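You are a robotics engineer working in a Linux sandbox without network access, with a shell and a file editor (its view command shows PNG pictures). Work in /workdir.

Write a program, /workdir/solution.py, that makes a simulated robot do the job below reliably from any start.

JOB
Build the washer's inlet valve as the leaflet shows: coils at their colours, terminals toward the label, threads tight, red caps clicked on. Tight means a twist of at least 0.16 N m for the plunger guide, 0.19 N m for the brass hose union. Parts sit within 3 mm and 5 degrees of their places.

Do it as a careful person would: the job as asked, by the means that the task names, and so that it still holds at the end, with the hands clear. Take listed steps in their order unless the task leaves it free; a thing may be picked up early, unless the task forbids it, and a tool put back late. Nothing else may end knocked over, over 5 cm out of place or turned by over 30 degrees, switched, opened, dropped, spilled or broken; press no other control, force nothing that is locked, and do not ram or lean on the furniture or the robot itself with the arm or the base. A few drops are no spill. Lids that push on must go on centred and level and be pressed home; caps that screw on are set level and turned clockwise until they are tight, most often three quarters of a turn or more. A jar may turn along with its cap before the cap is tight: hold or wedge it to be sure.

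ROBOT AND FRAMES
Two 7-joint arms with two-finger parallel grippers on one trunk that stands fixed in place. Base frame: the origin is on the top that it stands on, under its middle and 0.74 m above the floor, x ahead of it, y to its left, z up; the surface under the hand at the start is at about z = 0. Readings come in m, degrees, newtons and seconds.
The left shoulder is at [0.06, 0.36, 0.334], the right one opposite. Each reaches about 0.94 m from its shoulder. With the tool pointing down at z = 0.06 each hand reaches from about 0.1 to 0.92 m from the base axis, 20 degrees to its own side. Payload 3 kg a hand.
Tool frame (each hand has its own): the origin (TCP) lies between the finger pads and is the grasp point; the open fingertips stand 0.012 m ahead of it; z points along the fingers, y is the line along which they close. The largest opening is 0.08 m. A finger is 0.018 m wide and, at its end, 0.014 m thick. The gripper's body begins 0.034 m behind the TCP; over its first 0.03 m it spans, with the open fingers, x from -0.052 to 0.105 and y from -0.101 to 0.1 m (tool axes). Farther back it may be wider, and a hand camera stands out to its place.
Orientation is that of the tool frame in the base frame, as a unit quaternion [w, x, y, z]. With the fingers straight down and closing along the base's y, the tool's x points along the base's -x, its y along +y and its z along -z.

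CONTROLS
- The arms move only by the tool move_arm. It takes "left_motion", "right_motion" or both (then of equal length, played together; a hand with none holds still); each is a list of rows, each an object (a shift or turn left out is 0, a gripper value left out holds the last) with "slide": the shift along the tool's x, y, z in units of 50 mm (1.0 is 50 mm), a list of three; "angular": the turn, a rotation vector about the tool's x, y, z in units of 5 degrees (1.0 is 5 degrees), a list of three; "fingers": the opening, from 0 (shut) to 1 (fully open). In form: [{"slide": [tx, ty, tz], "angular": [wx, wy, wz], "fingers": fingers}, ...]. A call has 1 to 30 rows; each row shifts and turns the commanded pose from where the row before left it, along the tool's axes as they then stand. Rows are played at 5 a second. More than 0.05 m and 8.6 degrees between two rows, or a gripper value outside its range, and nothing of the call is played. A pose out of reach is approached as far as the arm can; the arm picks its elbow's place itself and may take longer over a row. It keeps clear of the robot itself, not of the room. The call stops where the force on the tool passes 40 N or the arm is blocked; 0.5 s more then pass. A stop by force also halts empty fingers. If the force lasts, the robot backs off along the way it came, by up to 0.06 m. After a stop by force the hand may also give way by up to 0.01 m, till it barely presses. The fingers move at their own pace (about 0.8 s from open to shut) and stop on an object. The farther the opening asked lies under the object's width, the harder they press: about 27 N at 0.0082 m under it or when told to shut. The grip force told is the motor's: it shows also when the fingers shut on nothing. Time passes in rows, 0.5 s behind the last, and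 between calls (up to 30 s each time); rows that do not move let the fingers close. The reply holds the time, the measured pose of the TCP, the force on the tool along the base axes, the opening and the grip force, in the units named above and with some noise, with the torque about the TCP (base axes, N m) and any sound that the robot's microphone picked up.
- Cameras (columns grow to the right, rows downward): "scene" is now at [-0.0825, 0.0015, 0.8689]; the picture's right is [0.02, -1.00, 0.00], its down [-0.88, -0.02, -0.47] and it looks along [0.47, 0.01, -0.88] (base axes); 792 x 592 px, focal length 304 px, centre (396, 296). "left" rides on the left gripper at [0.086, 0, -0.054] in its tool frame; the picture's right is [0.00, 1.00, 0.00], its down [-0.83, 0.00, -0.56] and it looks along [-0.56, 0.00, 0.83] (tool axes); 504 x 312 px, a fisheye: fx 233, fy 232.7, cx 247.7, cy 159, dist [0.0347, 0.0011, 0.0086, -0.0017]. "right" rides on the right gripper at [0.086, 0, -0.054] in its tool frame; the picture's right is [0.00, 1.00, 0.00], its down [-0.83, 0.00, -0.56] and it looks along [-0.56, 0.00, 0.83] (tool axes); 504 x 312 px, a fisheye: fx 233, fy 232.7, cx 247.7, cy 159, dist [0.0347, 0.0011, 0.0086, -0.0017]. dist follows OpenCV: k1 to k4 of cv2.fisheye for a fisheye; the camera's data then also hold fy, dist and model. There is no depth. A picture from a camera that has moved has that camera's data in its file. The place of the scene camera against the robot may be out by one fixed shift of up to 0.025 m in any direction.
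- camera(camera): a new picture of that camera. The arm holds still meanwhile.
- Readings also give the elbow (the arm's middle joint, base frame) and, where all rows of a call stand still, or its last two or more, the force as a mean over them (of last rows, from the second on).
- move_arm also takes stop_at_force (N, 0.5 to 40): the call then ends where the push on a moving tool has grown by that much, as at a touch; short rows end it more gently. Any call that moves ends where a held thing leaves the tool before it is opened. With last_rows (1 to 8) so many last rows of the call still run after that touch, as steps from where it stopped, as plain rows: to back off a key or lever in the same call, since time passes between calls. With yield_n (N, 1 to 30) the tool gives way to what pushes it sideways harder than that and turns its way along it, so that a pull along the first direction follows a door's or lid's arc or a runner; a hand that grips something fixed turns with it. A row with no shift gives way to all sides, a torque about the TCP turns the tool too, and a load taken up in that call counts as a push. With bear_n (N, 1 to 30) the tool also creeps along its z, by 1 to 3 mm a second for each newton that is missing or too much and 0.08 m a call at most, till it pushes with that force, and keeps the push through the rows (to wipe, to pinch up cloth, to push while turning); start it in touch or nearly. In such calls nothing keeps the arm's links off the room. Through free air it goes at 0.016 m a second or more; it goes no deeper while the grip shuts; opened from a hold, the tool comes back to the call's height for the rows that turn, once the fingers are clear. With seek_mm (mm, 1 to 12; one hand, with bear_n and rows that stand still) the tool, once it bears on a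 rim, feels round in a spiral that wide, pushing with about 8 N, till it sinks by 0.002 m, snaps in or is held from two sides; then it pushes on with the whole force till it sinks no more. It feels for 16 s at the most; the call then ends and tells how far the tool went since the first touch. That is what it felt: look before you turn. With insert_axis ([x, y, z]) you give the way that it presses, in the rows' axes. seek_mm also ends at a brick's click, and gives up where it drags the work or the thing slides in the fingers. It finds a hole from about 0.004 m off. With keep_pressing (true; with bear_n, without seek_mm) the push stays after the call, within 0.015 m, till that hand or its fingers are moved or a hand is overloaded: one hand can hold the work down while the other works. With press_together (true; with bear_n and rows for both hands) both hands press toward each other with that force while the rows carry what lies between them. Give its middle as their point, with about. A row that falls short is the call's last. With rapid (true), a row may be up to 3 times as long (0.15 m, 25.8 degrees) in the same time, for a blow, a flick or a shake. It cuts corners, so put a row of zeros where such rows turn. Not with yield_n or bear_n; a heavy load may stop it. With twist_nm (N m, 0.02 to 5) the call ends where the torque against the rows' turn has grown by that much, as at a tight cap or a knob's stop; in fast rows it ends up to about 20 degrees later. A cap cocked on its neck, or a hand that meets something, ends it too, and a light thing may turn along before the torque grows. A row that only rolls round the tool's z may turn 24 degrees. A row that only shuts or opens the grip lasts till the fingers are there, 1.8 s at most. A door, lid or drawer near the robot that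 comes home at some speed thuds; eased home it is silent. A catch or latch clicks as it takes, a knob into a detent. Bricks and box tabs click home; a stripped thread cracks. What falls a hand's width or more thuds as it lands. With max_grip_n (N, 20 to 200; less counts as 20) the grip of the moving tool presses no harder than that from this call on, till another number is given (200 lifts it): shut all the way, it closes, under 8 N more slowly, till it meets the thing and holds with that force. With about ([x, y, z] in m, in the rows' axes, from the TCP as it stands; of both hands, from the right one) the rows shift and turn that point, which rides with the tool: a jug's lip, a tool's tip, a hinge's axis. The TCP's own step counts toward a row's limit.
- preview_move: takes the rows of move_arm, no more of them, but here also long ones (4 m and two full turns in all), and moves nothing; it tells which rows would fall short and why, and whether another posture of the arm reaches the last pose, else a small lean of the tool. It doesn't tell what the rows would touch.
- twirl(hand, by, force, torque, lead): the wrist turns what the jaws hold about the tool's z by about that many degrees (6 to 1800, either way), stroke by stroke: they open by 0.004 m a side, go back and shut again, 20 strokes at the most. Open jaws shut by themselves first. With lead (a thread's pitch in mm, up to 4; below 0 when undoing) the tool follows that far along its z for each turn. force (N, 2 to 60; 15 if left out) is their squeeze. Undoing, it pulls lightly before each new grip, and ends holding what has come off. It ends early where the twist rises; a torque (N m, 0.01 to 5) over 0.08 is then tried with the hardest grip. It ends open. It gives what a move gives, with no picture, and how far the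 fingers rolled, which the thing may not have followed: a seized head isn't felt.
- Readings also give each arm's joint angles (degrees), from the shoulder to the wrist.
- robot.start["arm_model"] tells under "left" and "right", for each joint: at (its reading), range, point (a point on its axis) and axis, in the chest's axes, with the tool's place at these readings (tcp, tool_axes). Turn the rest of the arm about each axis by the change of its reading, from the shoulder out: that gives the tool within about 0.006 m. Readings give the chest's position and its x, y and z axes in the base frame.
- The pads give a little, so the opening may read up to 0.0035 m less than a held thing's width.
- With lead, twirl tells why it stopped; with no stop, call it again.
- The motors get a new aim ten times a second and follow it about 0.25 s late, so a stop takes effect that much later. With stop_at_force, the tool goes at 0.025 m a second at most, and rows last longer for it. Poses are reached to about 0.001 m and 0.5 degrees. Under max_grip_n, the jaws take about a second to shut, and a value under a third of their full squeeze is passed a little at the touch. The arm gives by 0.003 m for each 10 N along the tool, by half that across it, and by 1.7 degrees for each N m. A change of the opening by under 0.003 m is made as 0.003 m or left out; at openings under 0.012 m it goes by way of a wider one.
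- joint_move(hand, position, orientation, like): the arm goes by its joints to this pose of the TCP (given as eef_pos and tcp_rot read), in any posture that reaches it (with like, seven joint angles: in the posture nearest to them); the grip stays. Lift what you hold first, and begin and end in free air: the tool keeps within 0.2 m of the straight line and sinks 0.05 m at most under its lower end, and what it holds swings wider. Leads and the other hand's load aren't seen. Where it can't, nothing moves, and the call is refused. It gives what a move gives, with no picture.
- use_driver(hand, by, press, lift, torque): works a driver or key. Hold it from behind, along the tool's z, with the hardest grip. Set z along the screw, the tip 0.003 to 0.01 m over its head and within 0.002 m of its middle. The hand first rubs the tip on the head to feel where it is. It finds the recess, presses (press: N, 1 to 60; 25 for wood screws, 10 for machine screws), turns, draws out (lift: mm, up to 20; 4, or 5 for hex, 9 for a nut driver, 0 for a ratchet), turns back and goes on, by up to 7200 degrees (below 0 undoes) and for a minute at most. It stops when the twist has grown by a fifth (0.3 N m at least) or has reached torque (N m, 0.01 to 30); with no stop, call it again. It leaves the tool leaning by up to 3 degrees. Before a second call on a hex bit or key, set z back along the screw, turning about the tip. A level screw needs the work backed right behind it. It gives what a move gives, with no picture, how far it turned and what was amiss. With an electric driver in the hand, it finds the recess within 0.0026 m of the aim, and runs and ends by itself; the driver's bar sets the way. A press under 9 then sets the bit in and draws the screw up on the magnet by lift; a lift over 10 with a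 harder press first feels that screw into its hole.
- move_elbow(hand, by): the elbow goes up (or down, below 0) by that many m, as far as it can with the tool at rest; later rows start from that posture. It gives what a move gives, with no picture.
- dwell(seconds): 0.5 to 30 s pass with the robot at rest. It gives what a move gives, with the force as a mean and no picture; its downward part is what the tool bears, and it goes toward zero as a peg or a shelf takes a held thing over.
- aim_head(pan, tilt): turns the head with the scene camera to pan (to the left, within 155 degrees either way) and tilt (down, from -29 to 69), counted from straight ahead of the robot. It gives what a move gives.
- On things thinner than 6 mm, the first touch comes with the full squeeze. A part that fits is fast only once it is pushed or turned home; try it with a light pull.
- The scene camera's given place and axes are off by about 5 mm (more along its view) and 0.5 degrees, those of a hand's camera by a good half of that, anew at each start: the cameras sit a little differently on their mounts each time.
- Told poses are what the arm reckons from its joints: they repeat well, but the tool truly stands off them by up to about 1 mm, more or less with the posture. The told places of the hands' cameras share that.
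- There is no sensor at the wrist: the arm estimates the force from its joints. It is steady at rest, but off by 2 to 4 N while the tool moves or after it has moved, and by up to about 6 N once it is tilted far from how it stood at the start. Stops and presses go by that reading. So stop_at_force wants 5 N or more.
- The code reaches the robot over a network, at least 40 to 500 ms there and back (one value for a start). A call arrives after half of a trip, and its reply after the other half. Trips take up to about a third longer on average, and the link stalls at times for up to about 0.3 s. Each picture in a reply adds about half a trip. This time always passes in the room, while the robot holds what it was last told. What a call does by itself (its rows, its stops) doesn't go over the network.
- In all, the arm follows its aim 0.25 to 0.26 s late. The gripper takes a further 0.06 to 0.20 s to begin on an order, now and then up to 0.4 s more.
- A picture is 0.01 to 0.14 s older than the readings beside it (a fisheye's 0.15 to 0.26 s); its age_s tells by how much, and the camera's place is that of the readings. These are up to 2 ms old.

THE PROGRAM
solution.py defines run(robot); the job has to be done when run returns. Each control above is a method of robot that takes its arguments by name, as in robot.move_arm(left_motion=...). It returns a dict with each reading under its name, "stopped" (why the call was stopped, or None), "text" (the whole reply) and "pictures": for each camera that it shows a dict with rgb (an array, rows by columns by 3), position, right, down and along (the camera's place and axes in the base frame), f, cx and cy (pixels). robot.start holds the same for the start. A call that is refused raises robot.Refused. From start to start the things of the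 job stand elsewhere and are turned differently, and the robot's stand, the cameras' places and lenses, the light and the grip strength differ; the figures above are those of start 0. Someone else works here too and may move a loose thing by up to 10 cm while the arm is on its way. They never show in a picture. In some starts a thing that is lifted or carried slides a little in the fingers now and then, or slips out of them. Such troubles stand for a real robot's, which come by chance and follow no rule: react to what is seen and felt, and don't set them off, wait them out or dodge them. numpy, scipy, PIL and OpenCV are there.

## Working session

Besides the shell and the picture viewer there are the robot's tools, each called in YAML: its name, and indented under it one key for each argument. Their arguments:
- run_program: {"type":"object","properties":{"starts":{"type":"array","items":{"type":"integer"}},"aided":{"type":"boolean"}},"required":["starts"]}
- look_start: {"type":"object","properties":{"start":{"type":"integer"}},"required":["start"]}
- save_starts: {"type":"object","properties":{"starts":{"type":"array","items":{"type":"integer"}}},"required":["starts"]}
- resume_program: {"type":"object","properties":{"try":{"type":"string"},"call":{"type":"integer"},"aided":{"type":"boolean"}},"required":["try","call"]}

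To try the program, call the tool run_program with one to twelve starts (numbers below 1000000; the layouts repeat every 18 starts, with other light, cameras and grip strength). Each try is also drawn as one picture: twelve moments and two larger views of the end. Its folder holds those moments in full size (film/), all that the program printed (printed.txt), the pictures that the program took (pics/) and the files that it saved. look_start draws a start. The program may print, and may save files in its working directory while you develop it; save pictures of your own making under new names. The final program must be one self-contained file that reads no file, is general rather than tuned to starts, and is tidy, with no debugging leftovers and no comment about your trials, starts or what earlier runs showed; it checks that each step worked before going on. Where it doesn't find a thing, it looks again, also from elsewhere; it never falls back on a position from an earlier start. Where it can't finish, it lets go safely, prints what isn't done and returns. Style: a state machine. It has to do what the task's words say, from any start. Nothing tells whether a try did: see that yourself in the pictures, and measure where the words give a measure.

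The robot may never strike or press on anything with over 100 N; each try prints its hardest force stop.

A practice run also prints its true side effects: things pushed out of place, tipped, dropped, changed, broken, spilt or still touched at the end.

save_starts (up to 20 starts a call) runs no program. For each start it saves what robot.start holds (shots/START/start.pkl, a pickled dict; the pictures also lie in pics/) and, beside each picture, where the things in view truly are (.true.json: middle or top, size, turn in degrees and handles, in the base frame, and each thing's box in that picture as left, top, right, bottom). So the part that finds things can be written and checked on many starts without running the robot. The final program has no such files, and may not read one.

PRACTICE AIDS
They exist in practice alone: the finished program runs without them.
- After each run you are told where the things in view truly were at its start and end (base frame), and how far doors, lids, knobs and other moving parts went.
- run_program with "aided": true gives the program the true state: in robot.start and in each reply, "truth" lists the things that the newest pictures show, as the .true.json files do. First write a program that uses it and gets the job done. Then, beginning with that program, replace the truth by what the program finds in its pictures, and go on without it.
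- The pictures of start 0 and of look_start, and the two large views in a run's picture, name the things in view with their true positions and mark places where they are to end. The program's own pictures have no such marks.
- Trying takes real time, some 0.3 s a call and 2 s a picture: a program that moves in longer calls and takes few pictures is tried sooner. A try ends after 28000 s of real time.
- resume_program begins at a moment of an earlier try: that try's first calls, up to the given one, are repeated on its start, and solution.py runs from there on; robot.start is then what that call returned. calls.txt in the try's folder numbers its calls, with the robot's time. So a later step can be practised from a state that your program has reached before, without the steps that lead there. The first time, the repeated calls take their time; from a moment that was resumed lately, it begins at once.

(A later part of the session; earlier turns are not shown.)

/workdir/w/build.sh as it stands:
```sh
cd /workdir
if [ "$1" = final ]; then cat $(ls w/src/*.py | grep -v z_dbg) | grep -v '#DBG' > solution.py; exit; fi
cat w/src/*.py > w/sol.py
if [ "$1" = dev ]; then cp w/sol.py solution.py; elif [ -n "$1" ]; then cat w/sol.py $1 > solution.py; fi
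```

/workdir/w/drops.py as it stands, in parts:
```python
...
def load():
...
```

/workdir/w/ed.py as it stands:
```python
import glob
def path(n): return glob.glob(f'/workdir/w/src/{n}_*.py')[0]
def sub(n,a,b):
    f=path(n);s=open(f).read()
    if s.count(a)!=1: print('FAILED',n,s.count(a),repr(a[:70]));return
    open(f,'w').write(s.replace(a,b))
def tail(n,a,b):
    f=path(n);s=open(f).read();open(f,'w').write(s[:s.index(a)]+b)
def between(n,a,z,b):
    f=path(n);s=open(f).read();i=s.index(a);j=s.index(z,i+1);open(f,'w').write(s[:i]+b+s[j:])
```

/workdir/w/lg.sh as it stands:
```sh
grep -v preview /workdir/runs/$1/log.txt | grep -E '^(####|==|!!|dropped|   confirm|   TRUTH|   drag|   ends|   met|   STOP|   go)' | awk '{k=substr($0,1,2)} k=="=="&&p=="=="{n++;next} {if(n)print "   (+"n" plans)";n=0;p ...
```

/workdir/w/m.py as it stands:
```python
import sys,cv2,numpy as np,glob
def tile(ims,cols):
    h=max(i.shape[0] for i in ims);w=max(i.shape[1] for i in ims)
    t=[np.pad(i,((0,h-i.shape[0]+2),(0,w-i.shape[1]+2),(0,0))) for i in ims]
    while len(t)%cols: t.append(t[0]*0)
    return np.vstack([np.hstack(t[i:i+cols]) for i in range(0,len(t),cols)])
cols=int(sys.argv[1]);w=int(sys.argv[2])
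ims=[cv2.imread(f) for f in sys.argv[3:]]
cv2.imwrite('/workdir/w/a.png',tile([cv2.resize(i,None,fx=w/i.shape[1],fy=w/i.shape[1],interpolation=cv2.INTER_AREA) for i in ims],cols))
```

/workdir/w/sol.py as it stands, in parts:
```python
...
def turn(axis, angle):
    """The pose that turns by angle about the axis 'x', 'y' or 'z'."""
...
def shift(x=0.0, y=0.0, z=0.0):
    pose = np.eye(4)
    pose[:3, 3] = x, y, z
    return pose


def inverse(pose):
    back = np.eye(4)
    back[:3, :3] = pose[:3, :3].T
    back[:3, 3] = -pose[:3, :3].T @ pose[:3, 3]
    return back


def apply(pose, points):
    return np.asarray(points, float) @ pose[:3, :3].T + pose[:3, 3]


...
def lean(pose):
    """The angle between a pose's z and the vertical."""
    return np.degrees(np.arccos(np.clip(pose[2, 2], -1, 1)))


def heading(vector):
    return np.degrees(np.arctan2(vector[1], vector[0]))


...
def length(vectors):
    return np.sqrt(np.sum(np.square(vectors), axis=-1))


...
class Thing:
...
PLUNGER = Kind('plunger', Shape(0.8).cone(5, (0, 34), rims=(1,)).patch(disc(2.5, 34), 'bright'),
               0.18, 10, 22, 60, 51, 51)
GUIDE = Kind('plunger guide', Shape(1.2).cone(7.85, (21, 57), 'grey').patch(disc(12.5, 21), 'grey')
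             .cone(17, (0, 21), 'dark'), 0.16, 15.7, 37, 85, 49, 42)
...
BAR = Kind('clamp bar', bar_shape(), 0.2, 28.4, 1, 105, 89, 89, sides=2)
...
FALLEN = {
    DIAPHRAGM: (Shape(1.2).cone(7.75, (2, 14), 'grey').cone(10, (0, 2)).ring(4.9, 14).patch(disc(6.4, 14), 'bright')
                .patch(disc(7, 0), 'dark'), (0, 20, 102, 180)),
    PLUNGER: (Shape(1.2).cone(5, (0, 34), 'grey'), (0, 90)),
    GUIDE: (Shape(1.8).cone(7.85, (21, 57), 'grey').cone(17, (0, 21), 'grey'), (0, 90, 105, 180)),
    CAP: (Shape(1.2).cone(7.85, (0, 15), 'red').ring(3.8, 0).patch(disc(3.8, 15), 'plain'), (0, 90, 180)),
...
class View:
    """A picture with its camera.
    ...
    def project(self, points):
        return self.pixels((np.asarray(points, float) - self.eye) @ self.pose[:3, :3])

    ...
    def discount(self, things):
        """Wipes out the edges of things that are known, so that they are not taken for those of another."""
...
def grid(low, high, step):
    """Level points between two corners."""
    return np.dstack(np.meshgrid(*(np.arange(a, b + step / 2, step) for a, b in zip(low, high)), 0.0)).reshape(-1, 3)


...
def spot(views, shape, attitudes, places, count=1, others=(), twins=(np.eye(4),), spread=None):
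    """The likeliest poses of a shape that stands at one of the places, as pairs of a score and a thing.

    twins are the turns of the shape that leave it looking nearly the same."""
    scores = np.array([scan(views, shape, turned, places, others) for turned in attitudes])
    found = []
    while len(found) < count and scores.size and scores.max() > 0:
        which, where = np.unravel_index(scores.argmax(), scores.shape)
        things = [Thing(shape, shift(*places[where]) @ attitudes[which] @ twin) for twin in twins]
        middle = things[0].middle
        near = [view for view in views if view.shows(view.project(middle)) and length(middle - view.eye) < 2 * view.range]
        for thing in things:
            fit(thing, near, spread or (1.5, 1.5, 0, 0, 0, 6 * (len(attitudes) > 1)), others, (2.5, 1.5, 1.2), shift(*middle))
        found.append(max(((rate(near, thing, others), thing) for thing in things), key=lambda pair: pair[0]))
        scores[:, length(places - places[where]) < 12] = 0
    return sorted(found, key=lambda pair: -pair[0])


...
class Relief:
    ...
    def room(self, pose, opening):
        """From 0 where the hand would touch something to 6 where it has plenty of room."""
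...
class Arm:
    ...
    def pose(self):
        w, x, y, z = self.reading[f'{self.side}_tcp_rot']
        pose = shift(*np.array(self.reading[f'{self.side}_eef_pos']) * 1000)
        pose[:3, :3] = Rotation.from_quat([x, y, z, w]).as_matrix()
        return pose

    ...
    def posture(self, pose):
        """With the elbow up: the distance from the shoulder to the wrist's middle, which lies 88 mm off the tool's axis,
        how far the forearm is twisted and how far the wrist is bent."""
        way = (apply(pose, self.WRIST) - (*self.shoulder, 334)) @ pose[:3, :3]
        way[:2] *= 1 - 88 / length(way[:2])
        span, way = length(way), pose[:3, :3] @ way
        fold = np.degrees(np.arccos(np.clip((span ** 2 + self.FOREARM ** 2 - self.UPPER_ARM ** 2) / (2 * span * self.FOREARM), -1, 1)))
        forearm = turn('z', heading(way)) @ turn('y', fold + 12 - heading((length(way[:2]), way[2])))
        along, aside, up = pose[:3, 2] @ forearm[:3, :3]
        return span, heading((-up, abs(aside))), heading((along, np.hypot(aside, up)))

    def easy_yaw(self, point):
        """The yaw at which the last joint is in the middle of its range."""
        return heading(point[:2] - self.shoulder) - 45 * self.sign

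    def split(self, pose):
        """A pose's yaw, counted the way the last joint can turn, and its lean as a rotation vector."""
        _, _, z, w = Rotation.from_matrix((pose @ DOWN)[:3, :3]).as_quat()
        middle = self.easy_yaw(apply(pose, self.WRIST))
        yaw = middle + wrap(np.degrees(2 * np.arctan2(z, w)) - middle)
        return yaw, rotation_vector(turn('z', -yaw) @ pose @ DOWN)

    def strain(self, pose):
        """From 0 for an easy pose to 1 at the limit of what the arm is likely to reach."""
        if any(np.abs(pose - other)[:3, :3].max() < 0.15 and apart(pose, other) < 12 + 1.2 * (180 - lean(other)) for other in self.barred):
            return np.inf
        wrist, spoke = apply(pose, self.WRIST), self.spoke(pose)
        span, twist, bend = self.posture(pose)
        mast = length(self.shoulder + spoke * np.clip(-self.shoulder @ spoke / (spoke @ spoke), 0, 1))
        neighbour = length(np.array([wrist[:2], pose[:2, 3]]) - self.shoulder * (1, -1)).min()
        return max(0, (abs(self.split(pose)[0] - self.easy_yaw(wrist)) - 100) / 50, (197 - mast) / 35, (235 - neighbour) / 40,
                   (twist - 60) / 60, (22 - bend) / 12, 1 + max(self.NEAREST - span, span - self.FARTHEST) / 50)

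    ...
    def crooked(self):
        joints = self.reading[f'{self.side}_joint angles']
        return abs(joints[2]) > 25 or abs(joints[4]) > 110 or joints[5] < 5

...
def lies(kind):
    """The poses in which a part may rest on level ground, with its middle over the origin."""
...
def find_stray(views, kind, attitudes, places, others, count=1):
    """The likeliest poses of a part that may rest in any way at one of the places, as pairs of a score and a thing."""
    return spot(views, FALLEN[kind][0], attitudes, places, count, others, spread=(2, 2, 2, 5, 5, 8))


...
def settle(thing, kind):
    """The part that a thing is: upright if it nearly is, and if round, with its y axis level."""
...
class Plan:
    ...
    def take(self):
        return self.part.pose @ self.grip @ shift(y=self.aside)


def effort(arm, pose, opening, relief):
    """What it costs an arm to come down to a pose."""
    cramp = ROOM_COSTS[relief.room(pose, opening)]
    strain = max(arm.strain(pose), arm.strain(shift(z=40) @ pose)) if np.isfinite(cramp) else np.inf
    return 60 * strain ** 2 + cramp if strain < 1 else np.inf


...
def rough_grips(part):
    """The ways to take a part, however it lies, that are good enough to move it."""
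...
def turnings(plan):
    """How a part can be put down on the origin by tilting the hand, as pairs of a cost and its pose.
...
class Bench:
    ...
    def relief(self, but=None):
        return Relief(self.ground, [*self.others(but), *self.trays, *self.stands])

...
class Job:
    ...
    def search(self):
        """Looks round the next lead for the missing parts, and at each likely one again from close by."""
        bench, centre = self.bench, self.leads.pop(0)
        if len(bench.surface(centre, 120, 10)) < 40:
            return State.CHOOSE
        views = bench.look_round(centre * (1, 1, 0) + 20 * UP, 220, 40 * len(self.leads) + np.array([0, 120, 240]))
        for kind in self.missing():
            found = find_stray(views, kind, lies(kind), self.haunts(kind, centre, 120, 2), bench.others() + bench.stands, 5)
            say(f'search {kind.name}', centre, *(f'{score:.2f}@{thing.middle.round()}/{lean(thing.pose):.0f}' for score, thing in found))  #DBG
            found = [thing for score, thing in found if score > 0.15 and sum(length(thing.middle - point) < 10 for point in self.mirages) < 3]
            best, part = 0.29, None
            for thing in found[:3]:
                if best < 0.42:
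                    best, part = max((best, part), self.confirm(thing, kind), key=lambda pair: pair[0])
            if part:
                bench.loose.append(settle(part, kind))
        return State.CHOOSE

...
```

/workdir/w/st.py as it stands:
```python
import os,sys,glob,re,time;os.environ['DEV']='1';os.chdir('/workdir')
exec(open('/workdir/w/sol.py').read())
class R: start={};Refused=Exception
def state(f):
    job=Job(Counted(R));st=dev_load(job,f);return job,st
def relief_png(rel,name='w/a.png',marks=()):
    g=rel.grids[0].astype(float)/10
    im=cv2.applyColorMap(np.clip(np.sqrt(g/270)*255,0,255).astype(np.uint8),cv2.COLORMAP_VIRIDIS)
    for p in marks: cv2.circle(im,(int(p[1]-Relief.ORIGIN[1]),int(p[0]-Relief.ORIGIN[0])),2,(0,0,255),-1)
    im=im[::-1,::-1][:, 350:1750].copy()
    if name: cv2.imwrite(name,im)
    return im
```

```bash
cd /workdir; cut -c1-250 runs/049_start11/log.txt | head -30; cat runs/049_start11/calls.txt | head -20; for s in 13 14 17; do echo; bash w/lg.sh 049_start$s 200 | grep -v -E '^   (drag|met)'; done
```

```text
scene 0.45 [355.  -6.]
!! FIND_VALVE: no valve is seen within reach
[1]
scene 0.44 [355.  -6.]
!! FIND_VALVE: no valve is seen within reach
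[2]
scene 0.44 [355.  -6.]
!! FIND_VALVE: no valve is seen within reach
[3]
scene 0.44 [355.  -6.]
!! FIND_VALVE: no valve is seen within reach
[4]
scene 0.45 [355.  -6.]
!! FIND_VALVE: no valve is seen within reach
[5]
scene 0.44 [355.  -6.]
!! FIND_VALVE: no valve is seen within reach
[6]
scene 0.44 [355.  -6.]
!! FIND_VALVE: no valve is seen within reach
[7]
scene 0.44 [355.  -6.]
!! FIND_VALVE: no valve is seen within reach
[8]
scene 0.44 [355.  -6.]
!! FIND_VALVE: no valve is seen within reach
[9]
scene 0.44 [355.  -6.]
!! FIND_VALVE: no valve is seen within reach
[10]
1 0.1 s camera
2 6.4 s camera
3 12.2 s camera
4 17.6 s camera
5 23.6 s camera
6 29.4 s camera
7 35.6 s camera
8 41.9 s camera
9 48.3 s camera
10 54.3 s camera
11 61.0 s camera
12 67.2 s camera
13 73.6 s camera
14 80.5 s camera
15 87.3 s camera
16 94.0 s camera

#### test plunger
== [49] plunger t97 left cost 30 at [338.3 217.5   4. ] lean 0>0 yaw -45>-45 tilt 12>12 aside 0 to [365.8 -57.2  51. ] q3 133.00
!! GRASP: the part slipped out of the fingers
   confirm 0.29@[337.9 217.5  20.8]/0 0.29@[337.9 217.5  20.8]/180 0.29@[337.9 217.5  20.8]/0 0.02@[335.4 220.7   8.6]/89 0.11@[341.1 213.6  23.1]/168 0.11@[341.1 213.6  23.1]/12
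   confirm 0.19@[382.8 318.4  10.9]/89 0.18@[382.8 318.4  10.9]/91 0.05@[383.3 317.6  20.1]/2 0.19@[385.2 318.4  10.4]/92 0.12@[381.5 321.6  14.8]/78 0.13@[386.  321.5  16.8]/75
   confirm 0.22@[363.7 320.7   9.5]/91 0.22@[363.7 320.7   9.5]/89 0.09@[360.8 320.5  28.8]/1 0.22@[359.6 321.6   9.4]/89 0.20@[361.6 321.8  13. ]/79 0.19@[366.9 321.3  13.5]/97
== [101] plunger t11 right cost 33 at [337.9 217.5   3.8] lean 0>0 yaw 45>45 tilt -0>-0 aside 0 to [365.8 -57.2  51. ] q3 -17.60
dropped at [355.6  37.2 115. ]
   confirm 0.03@[390.3 -57.8  48.8]/2 0.04@[390.3 -57.8  47.2]/179 0.05@[388.3 -57.1  47.3]/3 0.05@[385.4 -57.7  36.7]/94 0.06@[383.2 -57.6  39.7]/107 0.04@[385.5 -56.6  54.3]/28
   TRUTH [(array([288., 221.,  21.]), 85.0, 0), (array([238., 225.,  21.]), 85.0, 0), (array([43., 27.,  5.]), 30.0, 90)]
   TRUTH [(array([288., 221.,  21.]), 85.0, 0), (array([238., 225.,  21.]), 85.0, 0), (array([43., 27.,  5.]), 30.0, 90)]
   confirm 0.11@[409.7 206.4  21.9]/5 0.11@[409.7 206.4  21.9]/175 0.13@[410.6 205.3  21.5]/2 0.09@[404.3 215.4   8.6]/89 0.11@[408.2 208.2  25.3]/15 0.10@[410.8 203.8  29. ]/27
   TRUTH [(array([288., 221.,  21.]), 85.0, 0), (array([238., 225.,  21.]), 85.0, 0), (array([43., 27.,  5.]), 31.0, 90)]
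   TRUTH [(array([288., 221.,  21.]), 85.0, 0), (array([238., 225.,  21.]), 85.0, 0), (array([43., 27.,  5.]), 31.0, 90)]
   confirm 0.17@[388.8 176.9  17.3]/90 0.17@[388.7 176.9  17.3]/90 0.09@[381.6 179.4  30.4]/2 0.16@[388.3 176.8  17.5]/92 0.11@[392.1 173.8  20.6]/89 0.11@[392.  173.8  20.6]/90
   confirm 0.15@[370.  176.9  18.9]/93 0.12@[373.3 176.8  18.8]/86 0.07@[377.1 176.3  29.7]/2 0.14@[377.4 176.9  18.4]/93 0.13@[373.  173.7  22.5]/93 0.13@[375.4 173.9  22.1]/93
   TRUTH [(array([288., 221.,  21.]), 85.0, 0), (array([238., 225.,  21.]), 85.0, 0), (array([43., 27.,  5.]), 31.0, 90)]
   TRUTH [(array([43., 27.,  5.]), 31.0, 90), (array([238., 225.,  21.]), 85.0, 0), (array([288., 221.,  21.]), 85.0, 0)]
   confirm 0.05@[ 378.  -208.1    9.5]/88 0.05@[ 378.  -208.1    9.5]/92 0.15@[ 375.6 -217.3   21.7]/1 0.05@[ 375.4 -209.     9. ]/90 0.18@[ 376.  -217.8   28.4]/24 0.15@[ 376.1 -210.    12.8]/89
   confirm 0.12@[ 314.6 -229.2   21. ]/2 0.12@[ 314.6 -229.2   21.1]/178 0.15@[ 314.5 -229.    20.4]/0 0.07@[ 318.  -226.3    9.4]/87 0.19@[ 314.  -230.2   24.1]/12 0.07@[ 317.7 -232.2   27.2]/154
   TRUTH [(array([43., 27.,  5.]), 31.0, 90), (array([288., 221.,  21.]), 85.0, 0), (array([238., 225.,  21.]), 85.0, 0)]
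   confirm 0.12@[271.3 185.   19.5]/97 0.11@[270.  185.1  19.5]/84 0.06@[265.1 184.3  26.7]/1 0.11@[268.1 189.5  14.3]/93 0.09@[274.6 181.9  23. ]/97 0.11@[270.1 186.1  18.3]/92
   TRUTH [(array([288., 221.,  21.]), 85.0, 0), (array([238., 225.,  21.]), 85.0, 0), (array([43., 27.,  5.]), 31.0, 90)]
   confirm 0.18@[529.8 -85.3   7.2]/90 0.19@[529.6 -88.6   6.5]/86 0.25@[528.7 -90.    5.1]/83 0.25@[530.6 -93.2  11.6]/108 0.21@[531.4 -91.9  14.7]/90
   confirm 0.33@[ 525.  -201.1    4.8]/96 0.31@[ 525.  -201.1    4.8]/84 0.02@[ 524.2 -203.6   16.9]/2 0.27@[ 528.2 -201.3    0.7]/89 0.30@[ 523.9 -200.8    7.3]/90 0.29@[ 523.9 -200.8    7.2]/90
   confirm 0.19@[531.5 -52.7   7.2]/90 0.19@[531.7 -50.2   7.2]/90 0.21@[531.5 -47.1   5.5]/90 0.26@[532.2 -44.9  12.2]/119 0.20@[533.7 -49.2  14.9]/78
   TRUTH [(array([288., 221.,  21.]), 85.0, 0), (array([238., 225.,  21.]), 85.0, 0), (array([43., 27.,  5.]), 31.0, 90)]
== [325] plunger t267 left cost 1386 at [ 526.4 -184.3    3.1] lean 84>84 yaw -5>-210 tilt -10>-10 aside 0 to [197.3 -34.2   4.8] q3 -0.90
!! GRASP: the fingers met something on their way down
!! CHOOSE: no arm reaches the next part
#### result plunger FINISH 527s
#### test red cap
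== [342] red cap t922 left cost 0 at [ 463.8 -256.3    4. ] lean 0>0 yaw 0>0 tilt -0>-0 aside 0 to [ 365.9 -101.2   94. ] q3 38.10
dropped at [ 402.4 -159.1  100.1]
   confirm 0.30@[ 388.2 -157.7    8. ]/90 0.44@[ 388.2 -157.6    8.3]/90 0.29@[ 388.3 -157.7    7.6]/4 0.43@[ 388.2 -157.7    8.2]/90 0.29@[ 388.3 -157.7    7.6]/176 0.39@[ 388.1 -157.6    8.5]/90 0.4
   TRUTH [(array([ 387., -158.,    8.]), 140.0, 89), (array([ 444., -199.,   12.]), 100.0, 0)]
== [380] red cap t1006 left cost 290 at [ 383.9 -163.8    8.3] lean 90>90 yaw -95>-95 tilt -0>-0 aside 0 to [ 430.3 -151.4    8.3] q3 73.50
   confirm 0.25@[ 397.1 -157.7    6.8]/88 0.20@[ 395.5 -156.8    8. ]/86 0.18@[ 399.6 -155.4    7.7]/2 0.25@[ 397.  -157.7    6.7]/90 0.20@[ 399.2 -155.2    7.7]/177 0.37@[ 395.8 -156.5   10.2]/65 0.3
   TRUTH [(array([ 395., -157.,   10.]), 169.0, 113), (array([ 444., -200.,   12.]), 100.0, 0)]
== [411] red cap t1089 left cost 36 at [ 389.3 -154.5    7. ] lean 65>65 yaw -197>-197 tilt -0>-0 aside 0 to [ 435.7 -142.1    7. ] q3 74.20
   confirm 0.49@[ 418.7 -152.     7.3]/90 0.42@[ 418.7 -152.     7.3]/90 0.25@[ 418.6 -152.3    7.3]/2 0.49@[ 418.8 -152.     7.4]/89 0.25@[ 418.5 -152.3    7.4]/178 0.44@[ 418.7 -151.9    7.7]/91 0.4
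   TRUTH [(array([ 417., -153.,    8.]), 41.0, 88), (array([ 444., -200.,   12.]), 100.0, 0)]
== [443] red cap t1166 left cost 51 at [ 413.2 -147.     7.3] lean 90>90 yaw -72>-72 tilt -0>-0 aside 0 to [ 447.1 -113.     7.3] q3 75.20
   confirm 0.34@[ 433.2 -138.     7.7]/93 0.50@[ 433.1 -137.9    7.8]/89 0.21@[ 435.  -136.5    7.5]/1 0.50@[ 433.2 -137.9    7.7]/89 0.24@[ 433.8 -137.5    7.6]/178 0.43@[ 433.3 -138.     8.4]/89 0.4
   TRUTH [(array([ 432., -139.,    8.]), 51.0, 88), (array([ 444., -200.,   12.]), 100.0, 0)]
== [475] red cap t1249 left cost 5 at [ 438.3 -143.3    7.7] lean 89>89 yaw -166>-166 tilt -0>-0 aside 0 to [450.7 -97.    7.7] q3 72.30
   confirm 0.43@[ 432.7 -110.5    7.8]/92 0.57@[ 432.6 -110.3    8.2]/90 0.37@[ 432.5 -110.6    7.9]/4 0.58@[ 432.7 -110.5    8.1]/90 0.36@[ 432.6 -110.6    7.9]/176 0.51@[ 432.6 -110.3    8.2]/90 0.5
   TRUTH [(array([ 432., -111.,    8.]), -134.0, 88), (array([ 444., -200.,   12.]), 100.0, 0)]
== [506] red cap t883 right cost 1343 at [ 438.  -115.8    8.1] lean 90>90 yaw 135>60 tilt 12>12 aside 0 to [201.6  -6.7   8.2] q3 -0.70
   ends 0.47 0.26
   confirm 0.36@[205.2  -0.8   7.4]/89 0.31@[205.2  -0.8   7.4]/91 0.25@[207.1  -2.3   6.8]/4 0.37@[205.1  -1.    7.7]/87 0.27@[206.   -1.3   7.3]/176 0.44@[205.   -0.8   8.3]/90 0.44@[205.   -0.8   8
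   TRUTH [(array([205.,  -1.,   8.]), 150.0, 90), (array([ 444., -200.,   12.]), 100.0, 0)]
== [551] red cap t1425 right cost 552 at [201.3  -7.4   8.3] lean 90>33 yaw 241>30 tilt -10>47 aside 0 to [169.6 -17.3   4.2] q3 56.00
   ends 0.50 0.32
   confirm
   TRUTH [(array([ 444., -200.,   12.]), 100.0, 0)]
   confirm 0.18@[102.7  46.4   8.4]/86 0.17@[99.5 46.1  6.9]/90 0.65@[99.9 46.2  7.7]/3 0.33@[101.   46.7   7.5]/91 0.47@[99.9 46.2  7.8]/177 0.59@[99.4 46.5  6. ]/9 0.41@[100.8  45.3   8.3]/169
   TRUTH [(array([100.,  46.,   8.]), -7.0, 0), (array([ 444., -200.,   12.]), 100.0, 0)]
== [613] red cap t1560 right cost 75 at [99.9 46.2  0.2] lean 0>0 yaw 0>0 tilt 32>32 aside 0 to [ 365.9 -101.2   94. ] q3 -42.70
#### result red cap LOCATE 368s

#### test plunger guide
== [49] plunger guide t117 right cost 24 at [ 337.6 -224.9    4. ] lean 0>0 yaw 0>0 tilt 12>12 aside 0 to [365.2  57.6  49. ] q3 14.30
dropped at [ 346.7 -130.2  129.1]
   confirm 0.47@[ 371.6 -150.8   14.9]/105 0.05@[ 373.5 -151.6   15.7]/77 0.09@[ 375.6 -152.6   28.9]/0 0.26@[ 373.1 -152.9   17.5]/90 0.44@[ 371.7 -150.2   15. ]/105 0.13@[ 365.8 -147.4   28.1]/179 0
   TRUTH [(array([ 371., -150.,   15.]), 113.0, 105), (array([ 272., -235.,   33.]), 99.0, 0), (array([ 207., -246.,   33.]), 99.0, 0)]
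== [86] plunger guide t238 right cost 869 at [ 347.1 -138.    22.1] lean 105>23 yaw 152>60 tilt -20>62 aside 0 to [189.5  47.    6.5] q3 34.30
   ends 0.49 0.05
   confirm 0.32@[191.5  53.4  28.1]/0 0.08@[191.1  51.8  27.9]/179 0.32@[191.5  53.4  28. ]/0 0.05@[185.8  51.4  16.7]/89 0.06@[188.1  49.3  14.9]/106 0.09@[191.3  51.8  27.8]/179 0.20@[190.2  52.6  3
   TRUTH [(array([191.,  54.,  29.]), -118.0, 0), (array([ 272., -235.,   33.]), 99.0, 0), (array([ 207., -246.,   33.]), 99.0, 0)]
== [128] plunger guide t380 right cost 26 at [191.5  53.4  -0.4] lean 0>0 yaw 15>15 tilt 12>12 aside 0 to [365.2  57.6  49. ] q3 4.40
#### result plunger guide LOCATE 346s
#### test clamp bar
== [129] clamp bar t380 right cost 44 at [461.   6.  14.] lean 0>0 yaw 89>90 tilt -0>-0 aside 0 to [365.2  -0.4  89. ] q3 4.40
dropped at [407.7   3.1  79.3]
   confirm 0.61@[427.5   1.5   9.4]/30 0.41@[426.4   2.6   4. ]/9 0.61@[427.5   1.5   9.4]/30 0.55@[427.5   1.5   9.4]/30 0.55@[427.5   1.5   9.4]/30
   TRUTH [(array([427.,   2.,   9.]), -90.0, 149)]
== [164] clamp bar t483 right cost 47 at [426.2   1.5   7.2] lean 30>30 yaw 180>180 tilt -0>-0 aside 0 to [426.2  49.5   7.2] q3 25.90
   confirm 0.64@[429.2  48.4   9.2]/29 0.30@[428.3  49.1   4.3]/9 0.64@[429.2  48.4   9.2]/29 0.58@[429.2  48.4   9.2]/28 0.58@[429.2  48.4   9.2]/28
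   TRUTH [(array([429.,  49.,   9.]), -90.0, 152)]
== [193] clamp bar t590 right cost 748 at [428.   48.4   7. ] lean 29>29 yaw 90>0 tilt 32>32 aside 0 to [137.2 -63.2   7.1] q3 28.40
#### result clamp bar GRASP 522s

#### test flow limiter
== [49] flow limiter t102 left cost 27 at [375.4 271.8   4. ] lean 0>0 yaw 0>-0 tilt 12>12 aside 0 to [302.7   1.   36. ] q3 42.40
dropped at [328.9  96.1 118.4]
   confirm 0.32@[279.9  96.7  22.2]/90 0.30@[279.9  96.7  22.2]/90 0.07@[274.4  95.2  24.7]/2 0.22@[284.3  95.9  25.8]/56 0.32@[279.9  96.7  22.2]/90 0.06@[282.3  96.4  24.3]/177 0.20@[282.2  96.   24
   confirm 0.01@[408.3  87.   21. ]/91 0.01@[417.6  84.3  21.4]/89 0.01@[412.9  87.   25.3]/2 0.04@[408.6  88.2  25.7]/60 0.07@[407.4  80.4  20.4]/90 0.02@[407.2  86.1  24.3]/178 0.05@[408.4  77.1  22
   TRUTH [(array([280.,  96.,  21.]), 90.0, 90)]
== [98] flow limiter t251 left cost 1095 at [267.4  96.8  22.2] lean 90>90 yaw -0>-30 tilt 12>12 aside 0 to [194.7   7.2   9.1] q3 76.80
   ends 0.67 0.69
   confirm 0.43@[201.6  -4.1  10.1]/89 0.36@[201.7  -3.9  10.2]/90 0.19@[204.7  -5.7  13.5]/1 0.19@[201.7  -3.9  13.3]/62 0.42@[201.7  -4.   10.2]/90 0.21@[204.1  -5.2  12.6]/179 0.38@[201.7  -4.   10
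   TRUTH [(array([202.,  -4.,   9.]), 59.0, 90)]
== [138] flow limiter t370 left cost 250 at [190.9   2.5  10. ] lean 89>7 yaw -211>-60 tilt -20>62 aside 0 to [165.3 -19.7   1.2] q3 68.60
   ends 0.07 0.13
   confirm 0.66@[166.4 -18.6  13.7]/1 0.26@[165.1 -18.9  12.6]/180 0.66@[166.4 -18.6  13.7]/1 0.19@[166.6 -18.7  13.6]/64 0.24@[162.8 -20.3   9.6]/95 0.27@[165.1 -18.9  12.5]/180 0.51@[167.2 -18.8  14
   TRUTH [(array([166., -19.,  13.]), -107.0, 0)]
== [179] flow limiter t506 left cost 42 at [166.4 -18.6   1.2] lean 0>0 yaw -0>-0 tilt 12>12 aside 0 to [302.7   1.   36. ] q3 79.20
#### result flow limiter LOCATE 414s
#### test diaphragm
== [180] diaphragm t506 left cost 52 at [321.7 271.3   4. ] lean 0>0 yaw -45>-45 tilt 22>22 aside 0 to [364.9  58.8  46. ] q3 79.20
dropped at [342.5 172.4 120.7]
   confirm 0.81@[332.  184.   11.3]/3 0.32@[328.3 184.4  12.1]/177 0.81@[332.  184.   11.3]/3 0.55@[332.9 183.3  12.7]/13 0.30@[332.7 184.7  12.6]/100 0.30@[328.4 184.2  12. ]/175 0.73@[332.  184.   1
   TRUTH [(array([332., 184.,  11.]), 97.0, 0), (array([275., 270.,  11.]), 91.0, 0), (array([229., 270.,  11.]), 91.0, 0)]
== [218] diaphragm t611 left cost 90 at [332.  184.    4.3] lean 0>0 yaw -90>-90 tilt 22>22 aside 0 to [364.9  58.8  46. ] q3 80.00
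#### result diaphragm LOCATE 180s
```

```bash
cd /workdir/w; python3 - <<'E'
from ed import *
sub('f','''        how far the forearm is twisted and how far the wrist is bent."""''','''        and how far the wrist is bent backward."""''')
between('f',"        forearm = turn('z', heading(way))",'    def easy_yaw(','''        forearm = turn('z', heading(way)) @ turn('y', fold + 12 - heading((length(way[:2]), way[2])))
        return span, np.degrees(np.arcsin(pose[:3, 2] @ forearm[:3, 2]))

''')
sub('f',"span, twist, bend = self.posture(pose)","span, bend = self.posture(pose)")
sub('f',"(twist - 60) / 60, (22 - bend) / 12,","(bend - 12) / 15,")
sub('f',"or abs(joints[4]) > 110 or joints[5] < 5","or abs(joints[4]) > 110")
E
cd ..; bash w/build.sh; cat > w/t38.py <<'E'
exec(open('/workdir/w/st.py').read())
import json
from PIL import Image
def views_of(run,nums,arms):
    out=[]
    for n in nums:
        f=glob.glob(f'runs/{run}/pics/{n:03d}_*.png')[0];p=json.load(open(f[:-4]+'.json'));p['rgb']=np.array(Image.open(f).convert('RGB'))
        a=[a for a in arms if a.side in f][0];out.append(View(p,a.mount,a.white))
    return out
if __name__=='__main__' and len(sys.argv)>1:
    for r in sys.argv[1:]: print(r,' '.join(os.path.basename(f)[:-4] for f in sorted(glob.glob(f'runs/{r}/pics/*.png'))[:50]));print(sorted(int(f.split('_')[-1][:-4]) for f in glob.glob(f'runs/{r}/st_*')))
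E
python3 w/t38.py 049_start13 049_start14;  grep -n camera runs/049_start13/calls.txt | head -30 | cut -d' ' -f1 | tr '\n' ' '; python3 w/m.py 6 250 $(ls runs/049_start13/dbg_*confirm* | head -3)  $(ls runs/049_start14/dbg_*confirm* | sed -n 4,6p)
```

```text
049_start13 000_left 000_right 000_scene 001_scene 009_left 013_left 017_left 020_left 024_left 029_left 033_left 037_left 043_left 046_left 050_left 055_left 058_left 062_left 069_left 073_left 083_left 087_left 092_left 096_left 099_left 103_left 107_left 110_left 115_left 118_left 122_left 125_left 136_right 140_right 143_right 146_right 149_right 155_right 159_right 162_right 171_right 174_right 178_right 182_right 186_right 190_right 193_right 197_right 201_right 205_right
[49, 60, 62, 101, 138, 139, 158, 168, 187, 196, 225, 235, 265, 284, 325, 340, 341, 342, 358, 359, 380, 390, 411, 421, 443, 453, 475, 485, 506, 531, 551, 571, 593, 613]
049_start14 000_left 000_right 000_scene 001_scene 012_right 016_right 020_right 024_right 028_right 033_right 037_right 041_right 046_right 049_right 053_right 058_right 061_right 065_right 071_right 076_right 079_right 091_right 094_right 098_right 103_right 107_right 110_right 116_right 120_right 124_right 127_right 139_right 143_right 147_right 151_right 154_right 159_right 165_right 169_right 173_right 181_right 185_right 188_right 192_right 195_right 198_right 204_right 214_right 217_right 220_right
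[49, 65, 66, 86, 106, 128, 129, 145, 146, 164, 174, 193]
1:1 7:7 10:10 13:13 16:16 19:19 23:23 26:26 29:29 33:33 36:36 39:39 43:43 46:46 49:49 54:54 58:58 66:66 69:69 73:73 76:76 79:79 82:82 85:85 88:88 92:92 95:95 98:98 101:101 110:110 
```

View /workdir/w/a.png

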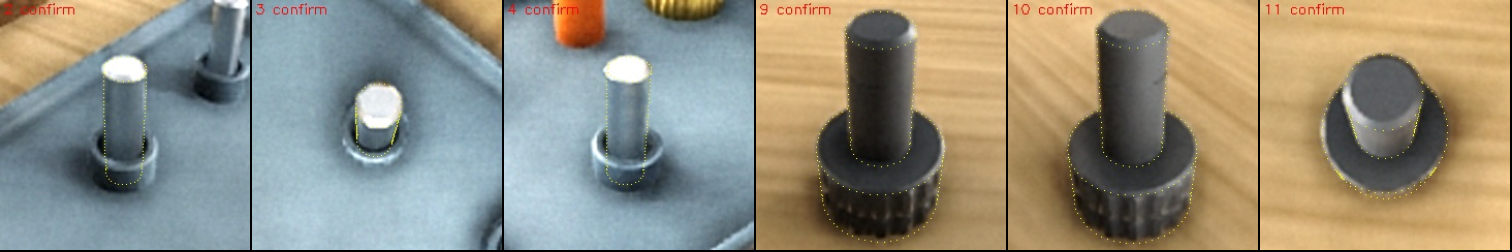

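```bash
cd /workdir; cat > w/t39.py <<'E'
A=sys.argv if 'sys' in dir() else None
import sys;sys.argv=sys.argv[:1]
exec(open('/workdir/w/t38.py').read())
def pics(run): return sorted(int(os.path.basename(f)[:3]) for f in glob.glob(f'runs/{run}/pics/*.png') if 'scene' not in f and not os.path.basename(f).startswith('000'))
for run,st,k,mid,tilt in (('049_start13',62,PLUNGER,(337.9,217.5,20.8),0),('049_start14',106,GUIDE,(191.5,53.4,28.1),0),('049_start13',284,PLUNGER,(525,-201,4.8),90),('049_start13',284,PLUNGER,(528.7,-90,5),90),('049_start13',62,PLUNGER,(363.7,320.7,9.5),90),('049_start13',196,PLUNGER,(409.7,206.4,21),0),('049_start13',225,PLUNGER,(314.5,-229,21),0),('049_start13',225,PLUNGER,(375.6,-217.3,21),0)):
    J,_=state(f'runs/{run}/st_{st}.pkl');b=J.bench;mid=np.array(mid)
    arms=state(sorted(glob.glob(f'runs/{run}/st_*'),key=lambda f:int(f.split('_')[-1][:-4]))[-1])[0].bench.arms
    vs=[v for v in views_of(run,pics(run),arms) if length(v.eye-mid)<135 and length(v.project(mid)-(248,130))<45][:3]
    others=b.others()+b.stands
    for v in vs: v.discount(others)
    out=[]
    for shape in (FALLEN[k][0],FALLEN[k][0].bare,k.shape):
        att=[p for p in lies(k) if abs(lean(p)-tilt)<5];foot=mid-(0,0,apply(att[0],shape.middle)[2])
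        out.append(round(spot(vs,shape,att,foot+grid((-2,-2),(2,2),1),1,others,spread=(2,2,2,5,5,8))[0][0],2) if vs else None)
    print(run,k.name,mid,len(vs),out)
E
python3 w/t39.py 2>&1 | tail -12
```

```text
049_start13 plunger [337.9 217.5  20.8] 3 [np.float64(0.29), np.float64(0.66), np.float64(0.66)]
049_start14 plunger guide [191.5  53.4  28.1] 3 [np.float64(0.32), np.float64(0.71), np.float64(0.47)]
049_start13 plunger [ 525.  -201.     4.8] 0 [None, None, None]
049_start13 plunger [528.7 -90.    5. ] 1 [np.float64(0.31), np.float64(0.4), np.float64(0.52)]
049_start13 plunger [363.7 320.7   9.5] 3 [np.float64(0.19), np.float64(0.27), np.float64(0.26)]
049_start13 plunger [409.7 206.4  21. ] 2 [np.float64(0.15), np.float64(0.19), np.float64(0.02)]
049_start13 plunger [ 314.5 -229.    21. ] 2 [np.float64(0.16), np.float64(0.04), np.float64(0.02)]
049_start13 plunger [ 375.6 -217.3   21. ] 2 [np.float64(0.2), np.float64(0.31), np.float64(0.25)]
```

```bash
cd /workdir/w; python3 - <<'E'
from ed import *
sub('g','''    return spot(views, FALLEN[kind][0], attitudes, places, count, others, spread=(2, 2, 2, 5, 5, 8))
''','''    found = []
    for standing, group in itertools.groupby(attitudes, lambda pose: kind in (PLUNGER, GUIDE) and lean(pose) < 1):
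        found += spot(views, kind.shape if standing else FALLEN[kind][0], list(group), places, count, others, spread=(2, 2, 2, 5, 5, 8))
    return sorted(found, key=lambda pair: -pair[0])[:count]
''')
sub('i',"best, part = 0.29, None","best, part = 0.38 if kind is PLUNGER else 0.29, None")
E
cd ..; bash w/build.sh dev; timeout 300 python3 -u w/mock.py runs/043_start24/st_50.pkl "plunger:230,20,90,70" 2>&1 | tail; cat w/dry.py | head -30
```

```text
61s == [241] plunger t0 right cost 139 at [224.2   4.    4.8] lean 90>90 yaw 10>10 tilt -0>-0 aside 0 to [236.6 -42.3   4.8] q3 0.70
86s == [271] plunger t0 right cost 139 at [224.2   4.    4.8] lean 90>90 yaw 160>160 tilt -0>-0 aside 0 to [236.6 -42.3   4.8] q3 0.70
110s == [300] plunger t0 right cost 150 at [224.2   4.    4.8] lean 90>90 yaw 40>40 tilt -0>-0 aside 0 to [236.6 -42.3   4.8] q3 0.70
134s == [329] plunger t0 right cost 153 at [224.2   4.    4.8] lean 90>90 yaw 220>220 tilt -0>-0 aside 0 to [236.6 -42.3   4.8] q3 0.70
159s == [358] plunger t0 right cost 156 at [224.2   4.    4.8] lean 90>90 yaw 160>160 tilt -0>-0 aside 0 to [246.8 -18.6   4.8] q3 0.70
184s == [387] plunger t0 right cost 157 at [224.2   4.    4.8] lean 90>90 yaw 160>160 tilt -0>-0 aside 0 to [236.6 -42.3   4.8] q3 0.70
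212s == [416] plunger t0 right cost 158 at [224.2   4.    4.8] lean 90>90 yaw 190>190 tilt -0>-0 aside 0 to [236.6 -42.3   4.8] q3 0.70
239s == [445] plunger t0 right cost 158 at [224.2   4.    4.8] lean 90>90 yaw 190>190 tilt -0>-0 aside 0 to [246.8 -18.6   4.8] q3 0.70
268s == [474] plunger t0 right cost 164 at [224.2   4.    4.8] lean 90>90 yaw 10>10 tilt -0>-0 aside 0 to [246.8 -18.6   4.8] q3 0.70
298s == [504] plunger t0 right cost 164 at [224.2   4.    4.8] lean 90>90 yaw 10>10 tilt -0>-0 aside 0 to [236.6 -42.3   4.8] q3 0.70
exec(open('/workdir/w/st.py').read())
from multiprocessing import Pool
def one(f):
    job,st=state(f);b=job.bench;job.leads=[];out=[f[5:16]+f' valve {b.valve.pose[1,3]:.0f}:'];t=time.time()
    for n in range(30):
        if not job.steps: break
        p=job.next_plan()
        if not p: out.append('STUCK '+job.steps[0][0].kind.name);break
        b.arm=p.arm
        tl=np.degrees(np.arcsin(p.take[2,0]))
        if p.cost>100 or not p.place: out.append(f"{p.part.kind.name[-9:]}/{p.arm.side[0]} c{p.cost:.0f} t{tl:.0f}"+(f" a{p.aside} >{p.target[:2,3].round()}" if not p.place else ''))
        if p.place: b.loose.remove(p.part);job.plan=p;job.tick_off()
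        else: p.part.pose=p.target
    return ' | '.join(out)+f' ({time.time()-t:.0f}s)'
fs=[]
for d in sys.argv[1:]:
    c=sorted(glob.glob(d+'/st_*.pkl'),key=lambda f:int(f.split('_')[-1][:-4]))
    c=[f for f in c[:6] if state(f)[0].steps]
    fs+=c[:1]
with Pool(2) as P:
    for t in P.imap(one,fs): print(t,flush=True)
```

```bash
cd /workdir; timeout 500 python3 -u w/t31.py runs/043_start24/st_50.pkl "plunger:230,20,90,70" "plunger:300,100,90,30"; cat > w/t40.py <<'E'
exec(open('/workdir/w/st.py').read())
J,_=state('runs/043_start24/st_50.pkl');b=J.bench;k=PLUNGER
b.loose=[p for p in b.loose if p.kind is not BAR]
pose=shift(230,20,0)@turn('z',70)@min(lies(k),key=lambda q:abs(lean(q)-90))
part=settle(Thing(FALLEN[k][0],pose),k);rel=b.relief()
for w in rough_grips(part):
    t=[(round(c),round(lean(p)),round(p[2,3],1)) for c,p in turnings(w) if lean(p)<40]
    if t and w.play==5: print(round(w.cost),inverse(w.grip)[:3,3].round(),round(np.degrees(np.arcsin(w.take[2,0]))),t,rel.room(w.take,w.opening),[round(effort(a,w.take,w.opening,rel)) if np.isfinite(effort(a,w.take,w.opening,rel)) else None for a in b.arms])
E
python3 w/t40.py | sort -n | awk '$0 !~ /\] 0 \[/' | head -30
```

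```text
plunger:230,20,90,70 5s right cost 1159 w 34 lean 90>90 yaw 160>210 tilt -0>-0 to [232.4 -14.2   4.8]
plunger:230,20,90,70 10s left cost 560 w 10 lean 90>18 yaw -60>-60 tilt -10>62 to [206.4 -64.    1.5]
plunger:230,20,90,70 0s right cost 5 w 10 lean 0>0 yaw 0>-0 tilt -0>-0 to [364.1  58.2  51. ]
plunger:300,100,90,30 5s right cost 1076 w 10 lean 90>90 yaw 210>210 tilt -0>-0 to [209.2  -8.    4.8]
plunger:300,100,90,30 22s left cost 578 w 10 lean 90>15 yaw -150>-60 tilt -20>55 to [186.1 -43.2   1.2]
plunger:300,100,90,30 0s right cost 4 w 10 lean 0>0 yaw 0>-0 tilt -0>-0 to [364.1  58.2  51. ]
```

```bash
cd /workdir; python3 w/t40.py | sort -n | head -40
```

```text
41 [-28.   0.   8.] -10 [(404, 18, np.float64(1.5))] 0 [None, None]
51 [-27.  -0.  13.] -20 [(77, 8, np.float64(0.7)), (271, 15, np.float64(1.2))] 0 [None, None]
51 [-31.  -0.   9.] -10 [(390, 18, np.float64(1.5))] 0 [None, None]
54 [-32.  -0.   9.] -10 [(390, 18, np.float64(1.5))] 0 [None, None]
57 [-25.  -0.  13.] -20 [(347, 8, np.float64(1.9)), (271, 15, np.float64(1.2))] 0 [None, None]
61 [-30.  -0.  14.] -20 [(77, 8, np.float64(0.7)), (271, 15, np.float64(1.2))] 0 [None, None]
64 [-31.  -0.  15.] -20 [(77, 8, np.float64(0.7)), (271, 15, np.float64(1.2))] 0 [None, None]
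65 [-28.  -0.  11.] -10 [(390, 18, np.float64(1.5))] 0 [None, None]
65 [-38.  -0.  10.] -10 [(390, 18, np.float64(1.5))] 0 [None, None]
70 [-20.  -0.  11.] -20 [(271, 15, np.float64(1.2))] 0 [None, None]
71 [-27.  -0.  11.] -10 [(410, 18, np.float64(1.6))] 0 [None, None]
75 [-27.  -0.  16.] -20 [(77, 8, np.float64(0.7)), (271, 15, np.float64(1.2))] 0 [None, None]
75 [-31.   0.  12.] -10 [(390, 18, np.float64(1.5))] 0 [None, None]
75 [-37.  -0.  17.] -20 [(77, 8, np.float64(0.7)), (271, 15, np.float64(1.2))] 0 [None, None]
78 [-32.  -0.  12.] -10 [(390, 18, np.float64(1.5))] 0 [None, None]
81 [-25.  -0.  16.] -20 [(77, 8, np.float64(0.7)), (271, 15, np.float64(1.2))] 0 [None, None]
83 [-25.  -0.  20.] -28 [(59, 7, np.float64(0.6)), (0, 0, np.float64(0.0)), (0, 0, np.float64(0.0)), (271, 15, np.float64(1.2))] 0 [None, None]
85 [-30.  -0.  17.] -20 [(77, 8, np.float64(0.7)), (271, 15, np.float64(1.2))] 0 [None, None]
88 [-31.  -0.  18.] -20 [(77, 8, np.float64(0.7)), (271, 15, np.float64(1.2))] 0 [None, None]
89 [-24.  -0.  19.] -28 [(59, 7, np.float64(0.6)), (5, 0, np.float64(0.2)), (5, 0, np.float64(0.2)), (271, 15, np.float64(1.2))] 0 [None, None]
89 [-28.  -0.  14.] -10 [(390, 18, np.float64(1.5))] 0 [None, None]
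89 [-38.   0.  13.] -10 [(390, 18, np.float64(1.5))] 0 [None, None]
93 [-28.   0.  21.] -28 [(59, 7, np.float64(0.6)), (0, 0, np.float64(0.0)), (0, 0, np.float64(0.0)), (271, 15, np.float64(1.2))] 0 [None, None]
94 [-20.  -0.  14.] -20 [(271, 15, np.float64(1.2))] 0 [None, None]
95 [-27.  -0.  14.] -10 [(390, 18, np.float64(1.5))] 0 [None, None]
96 [-29.  -0.  22.] -28 [(59, 7, np.float64(0.6)), (0, 0, np.float64(0.0)), (0, 0, np.float64(0.0)), (271, 15, np.float64(1.2))] 0 [None, None]
99 [-27.  -0.  19.] -20 [(77, 8, np.float64(0.7)), (271, 15, np.float64(1.2))] 0 [None, None]
99 [-31.   0.  15.] -10 [(390, 18, np.float64(1.5))] 0 [None, None]
99 [-37.  -0.  20.] -20 [(77, 8, np.float64(0.7)), (271, 15, np.float64(1.2))] 0 [None, None]
102 [-19.  -0.  16.] -28 [(59, 7, np.float64(0.6)), (271, 15, np.float64(1.2))] 0 [None, None]
102 [-32.  -0.  15.] -10 [(390, 18, np.float64(1.5))] 0 [None, None]
105 [-25.  -0.  19.] -20 [(77, 8, np.float64(0.7)), (271, 15, np.float64(1.2))] 0 [None, None]
107 [-25.  -0.  23.] -28 [(59, 7, np.float64(0.6)), (0, 0, np.float64(0.0)), (0, 0, np.float64(0.0)), (271, 15, np.float64(1.2))] 0 [None, None]
107 [-34.  -0.  25.] -28 [(59, 7, np.float64(0.6)), (0, 0, np.float64(0.0)), (0, 0, np.float64(0.0)), (271, 15, np.float64(1.2))] 0 [None, None]
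109 [-28.  -0.  17.] -10 [(390, 18, np.float64(1.5))] 0 [None, None]
109 [-30.  -0.  20.] -20 [(77, 8, np.float64(0.7)), (271, 15, np.float64(1.2))] 0 [None, None]
112 [-13.  -0.  14.] -28 [(271, 15, np.float64(1.2))] 0 [None, None]
112 [-31.  -0.  21.] -20 [(77, 8, np.float64(0.7)), (271, 15, np.float64(1.2))] 0 [None, None]
113 [-24.  -0.  22.] -28 [(59, 7, np.float64(0.6)), (0, 0, np.float64(0.0)), (0, 0, np.float64(0.0)), (271, 15, np.float64(1.2))] 0 [None, None]
113 [-38.  -0.  16.] -10 [(390, 18, np.float64(1.5))] 0 [None, None]
```

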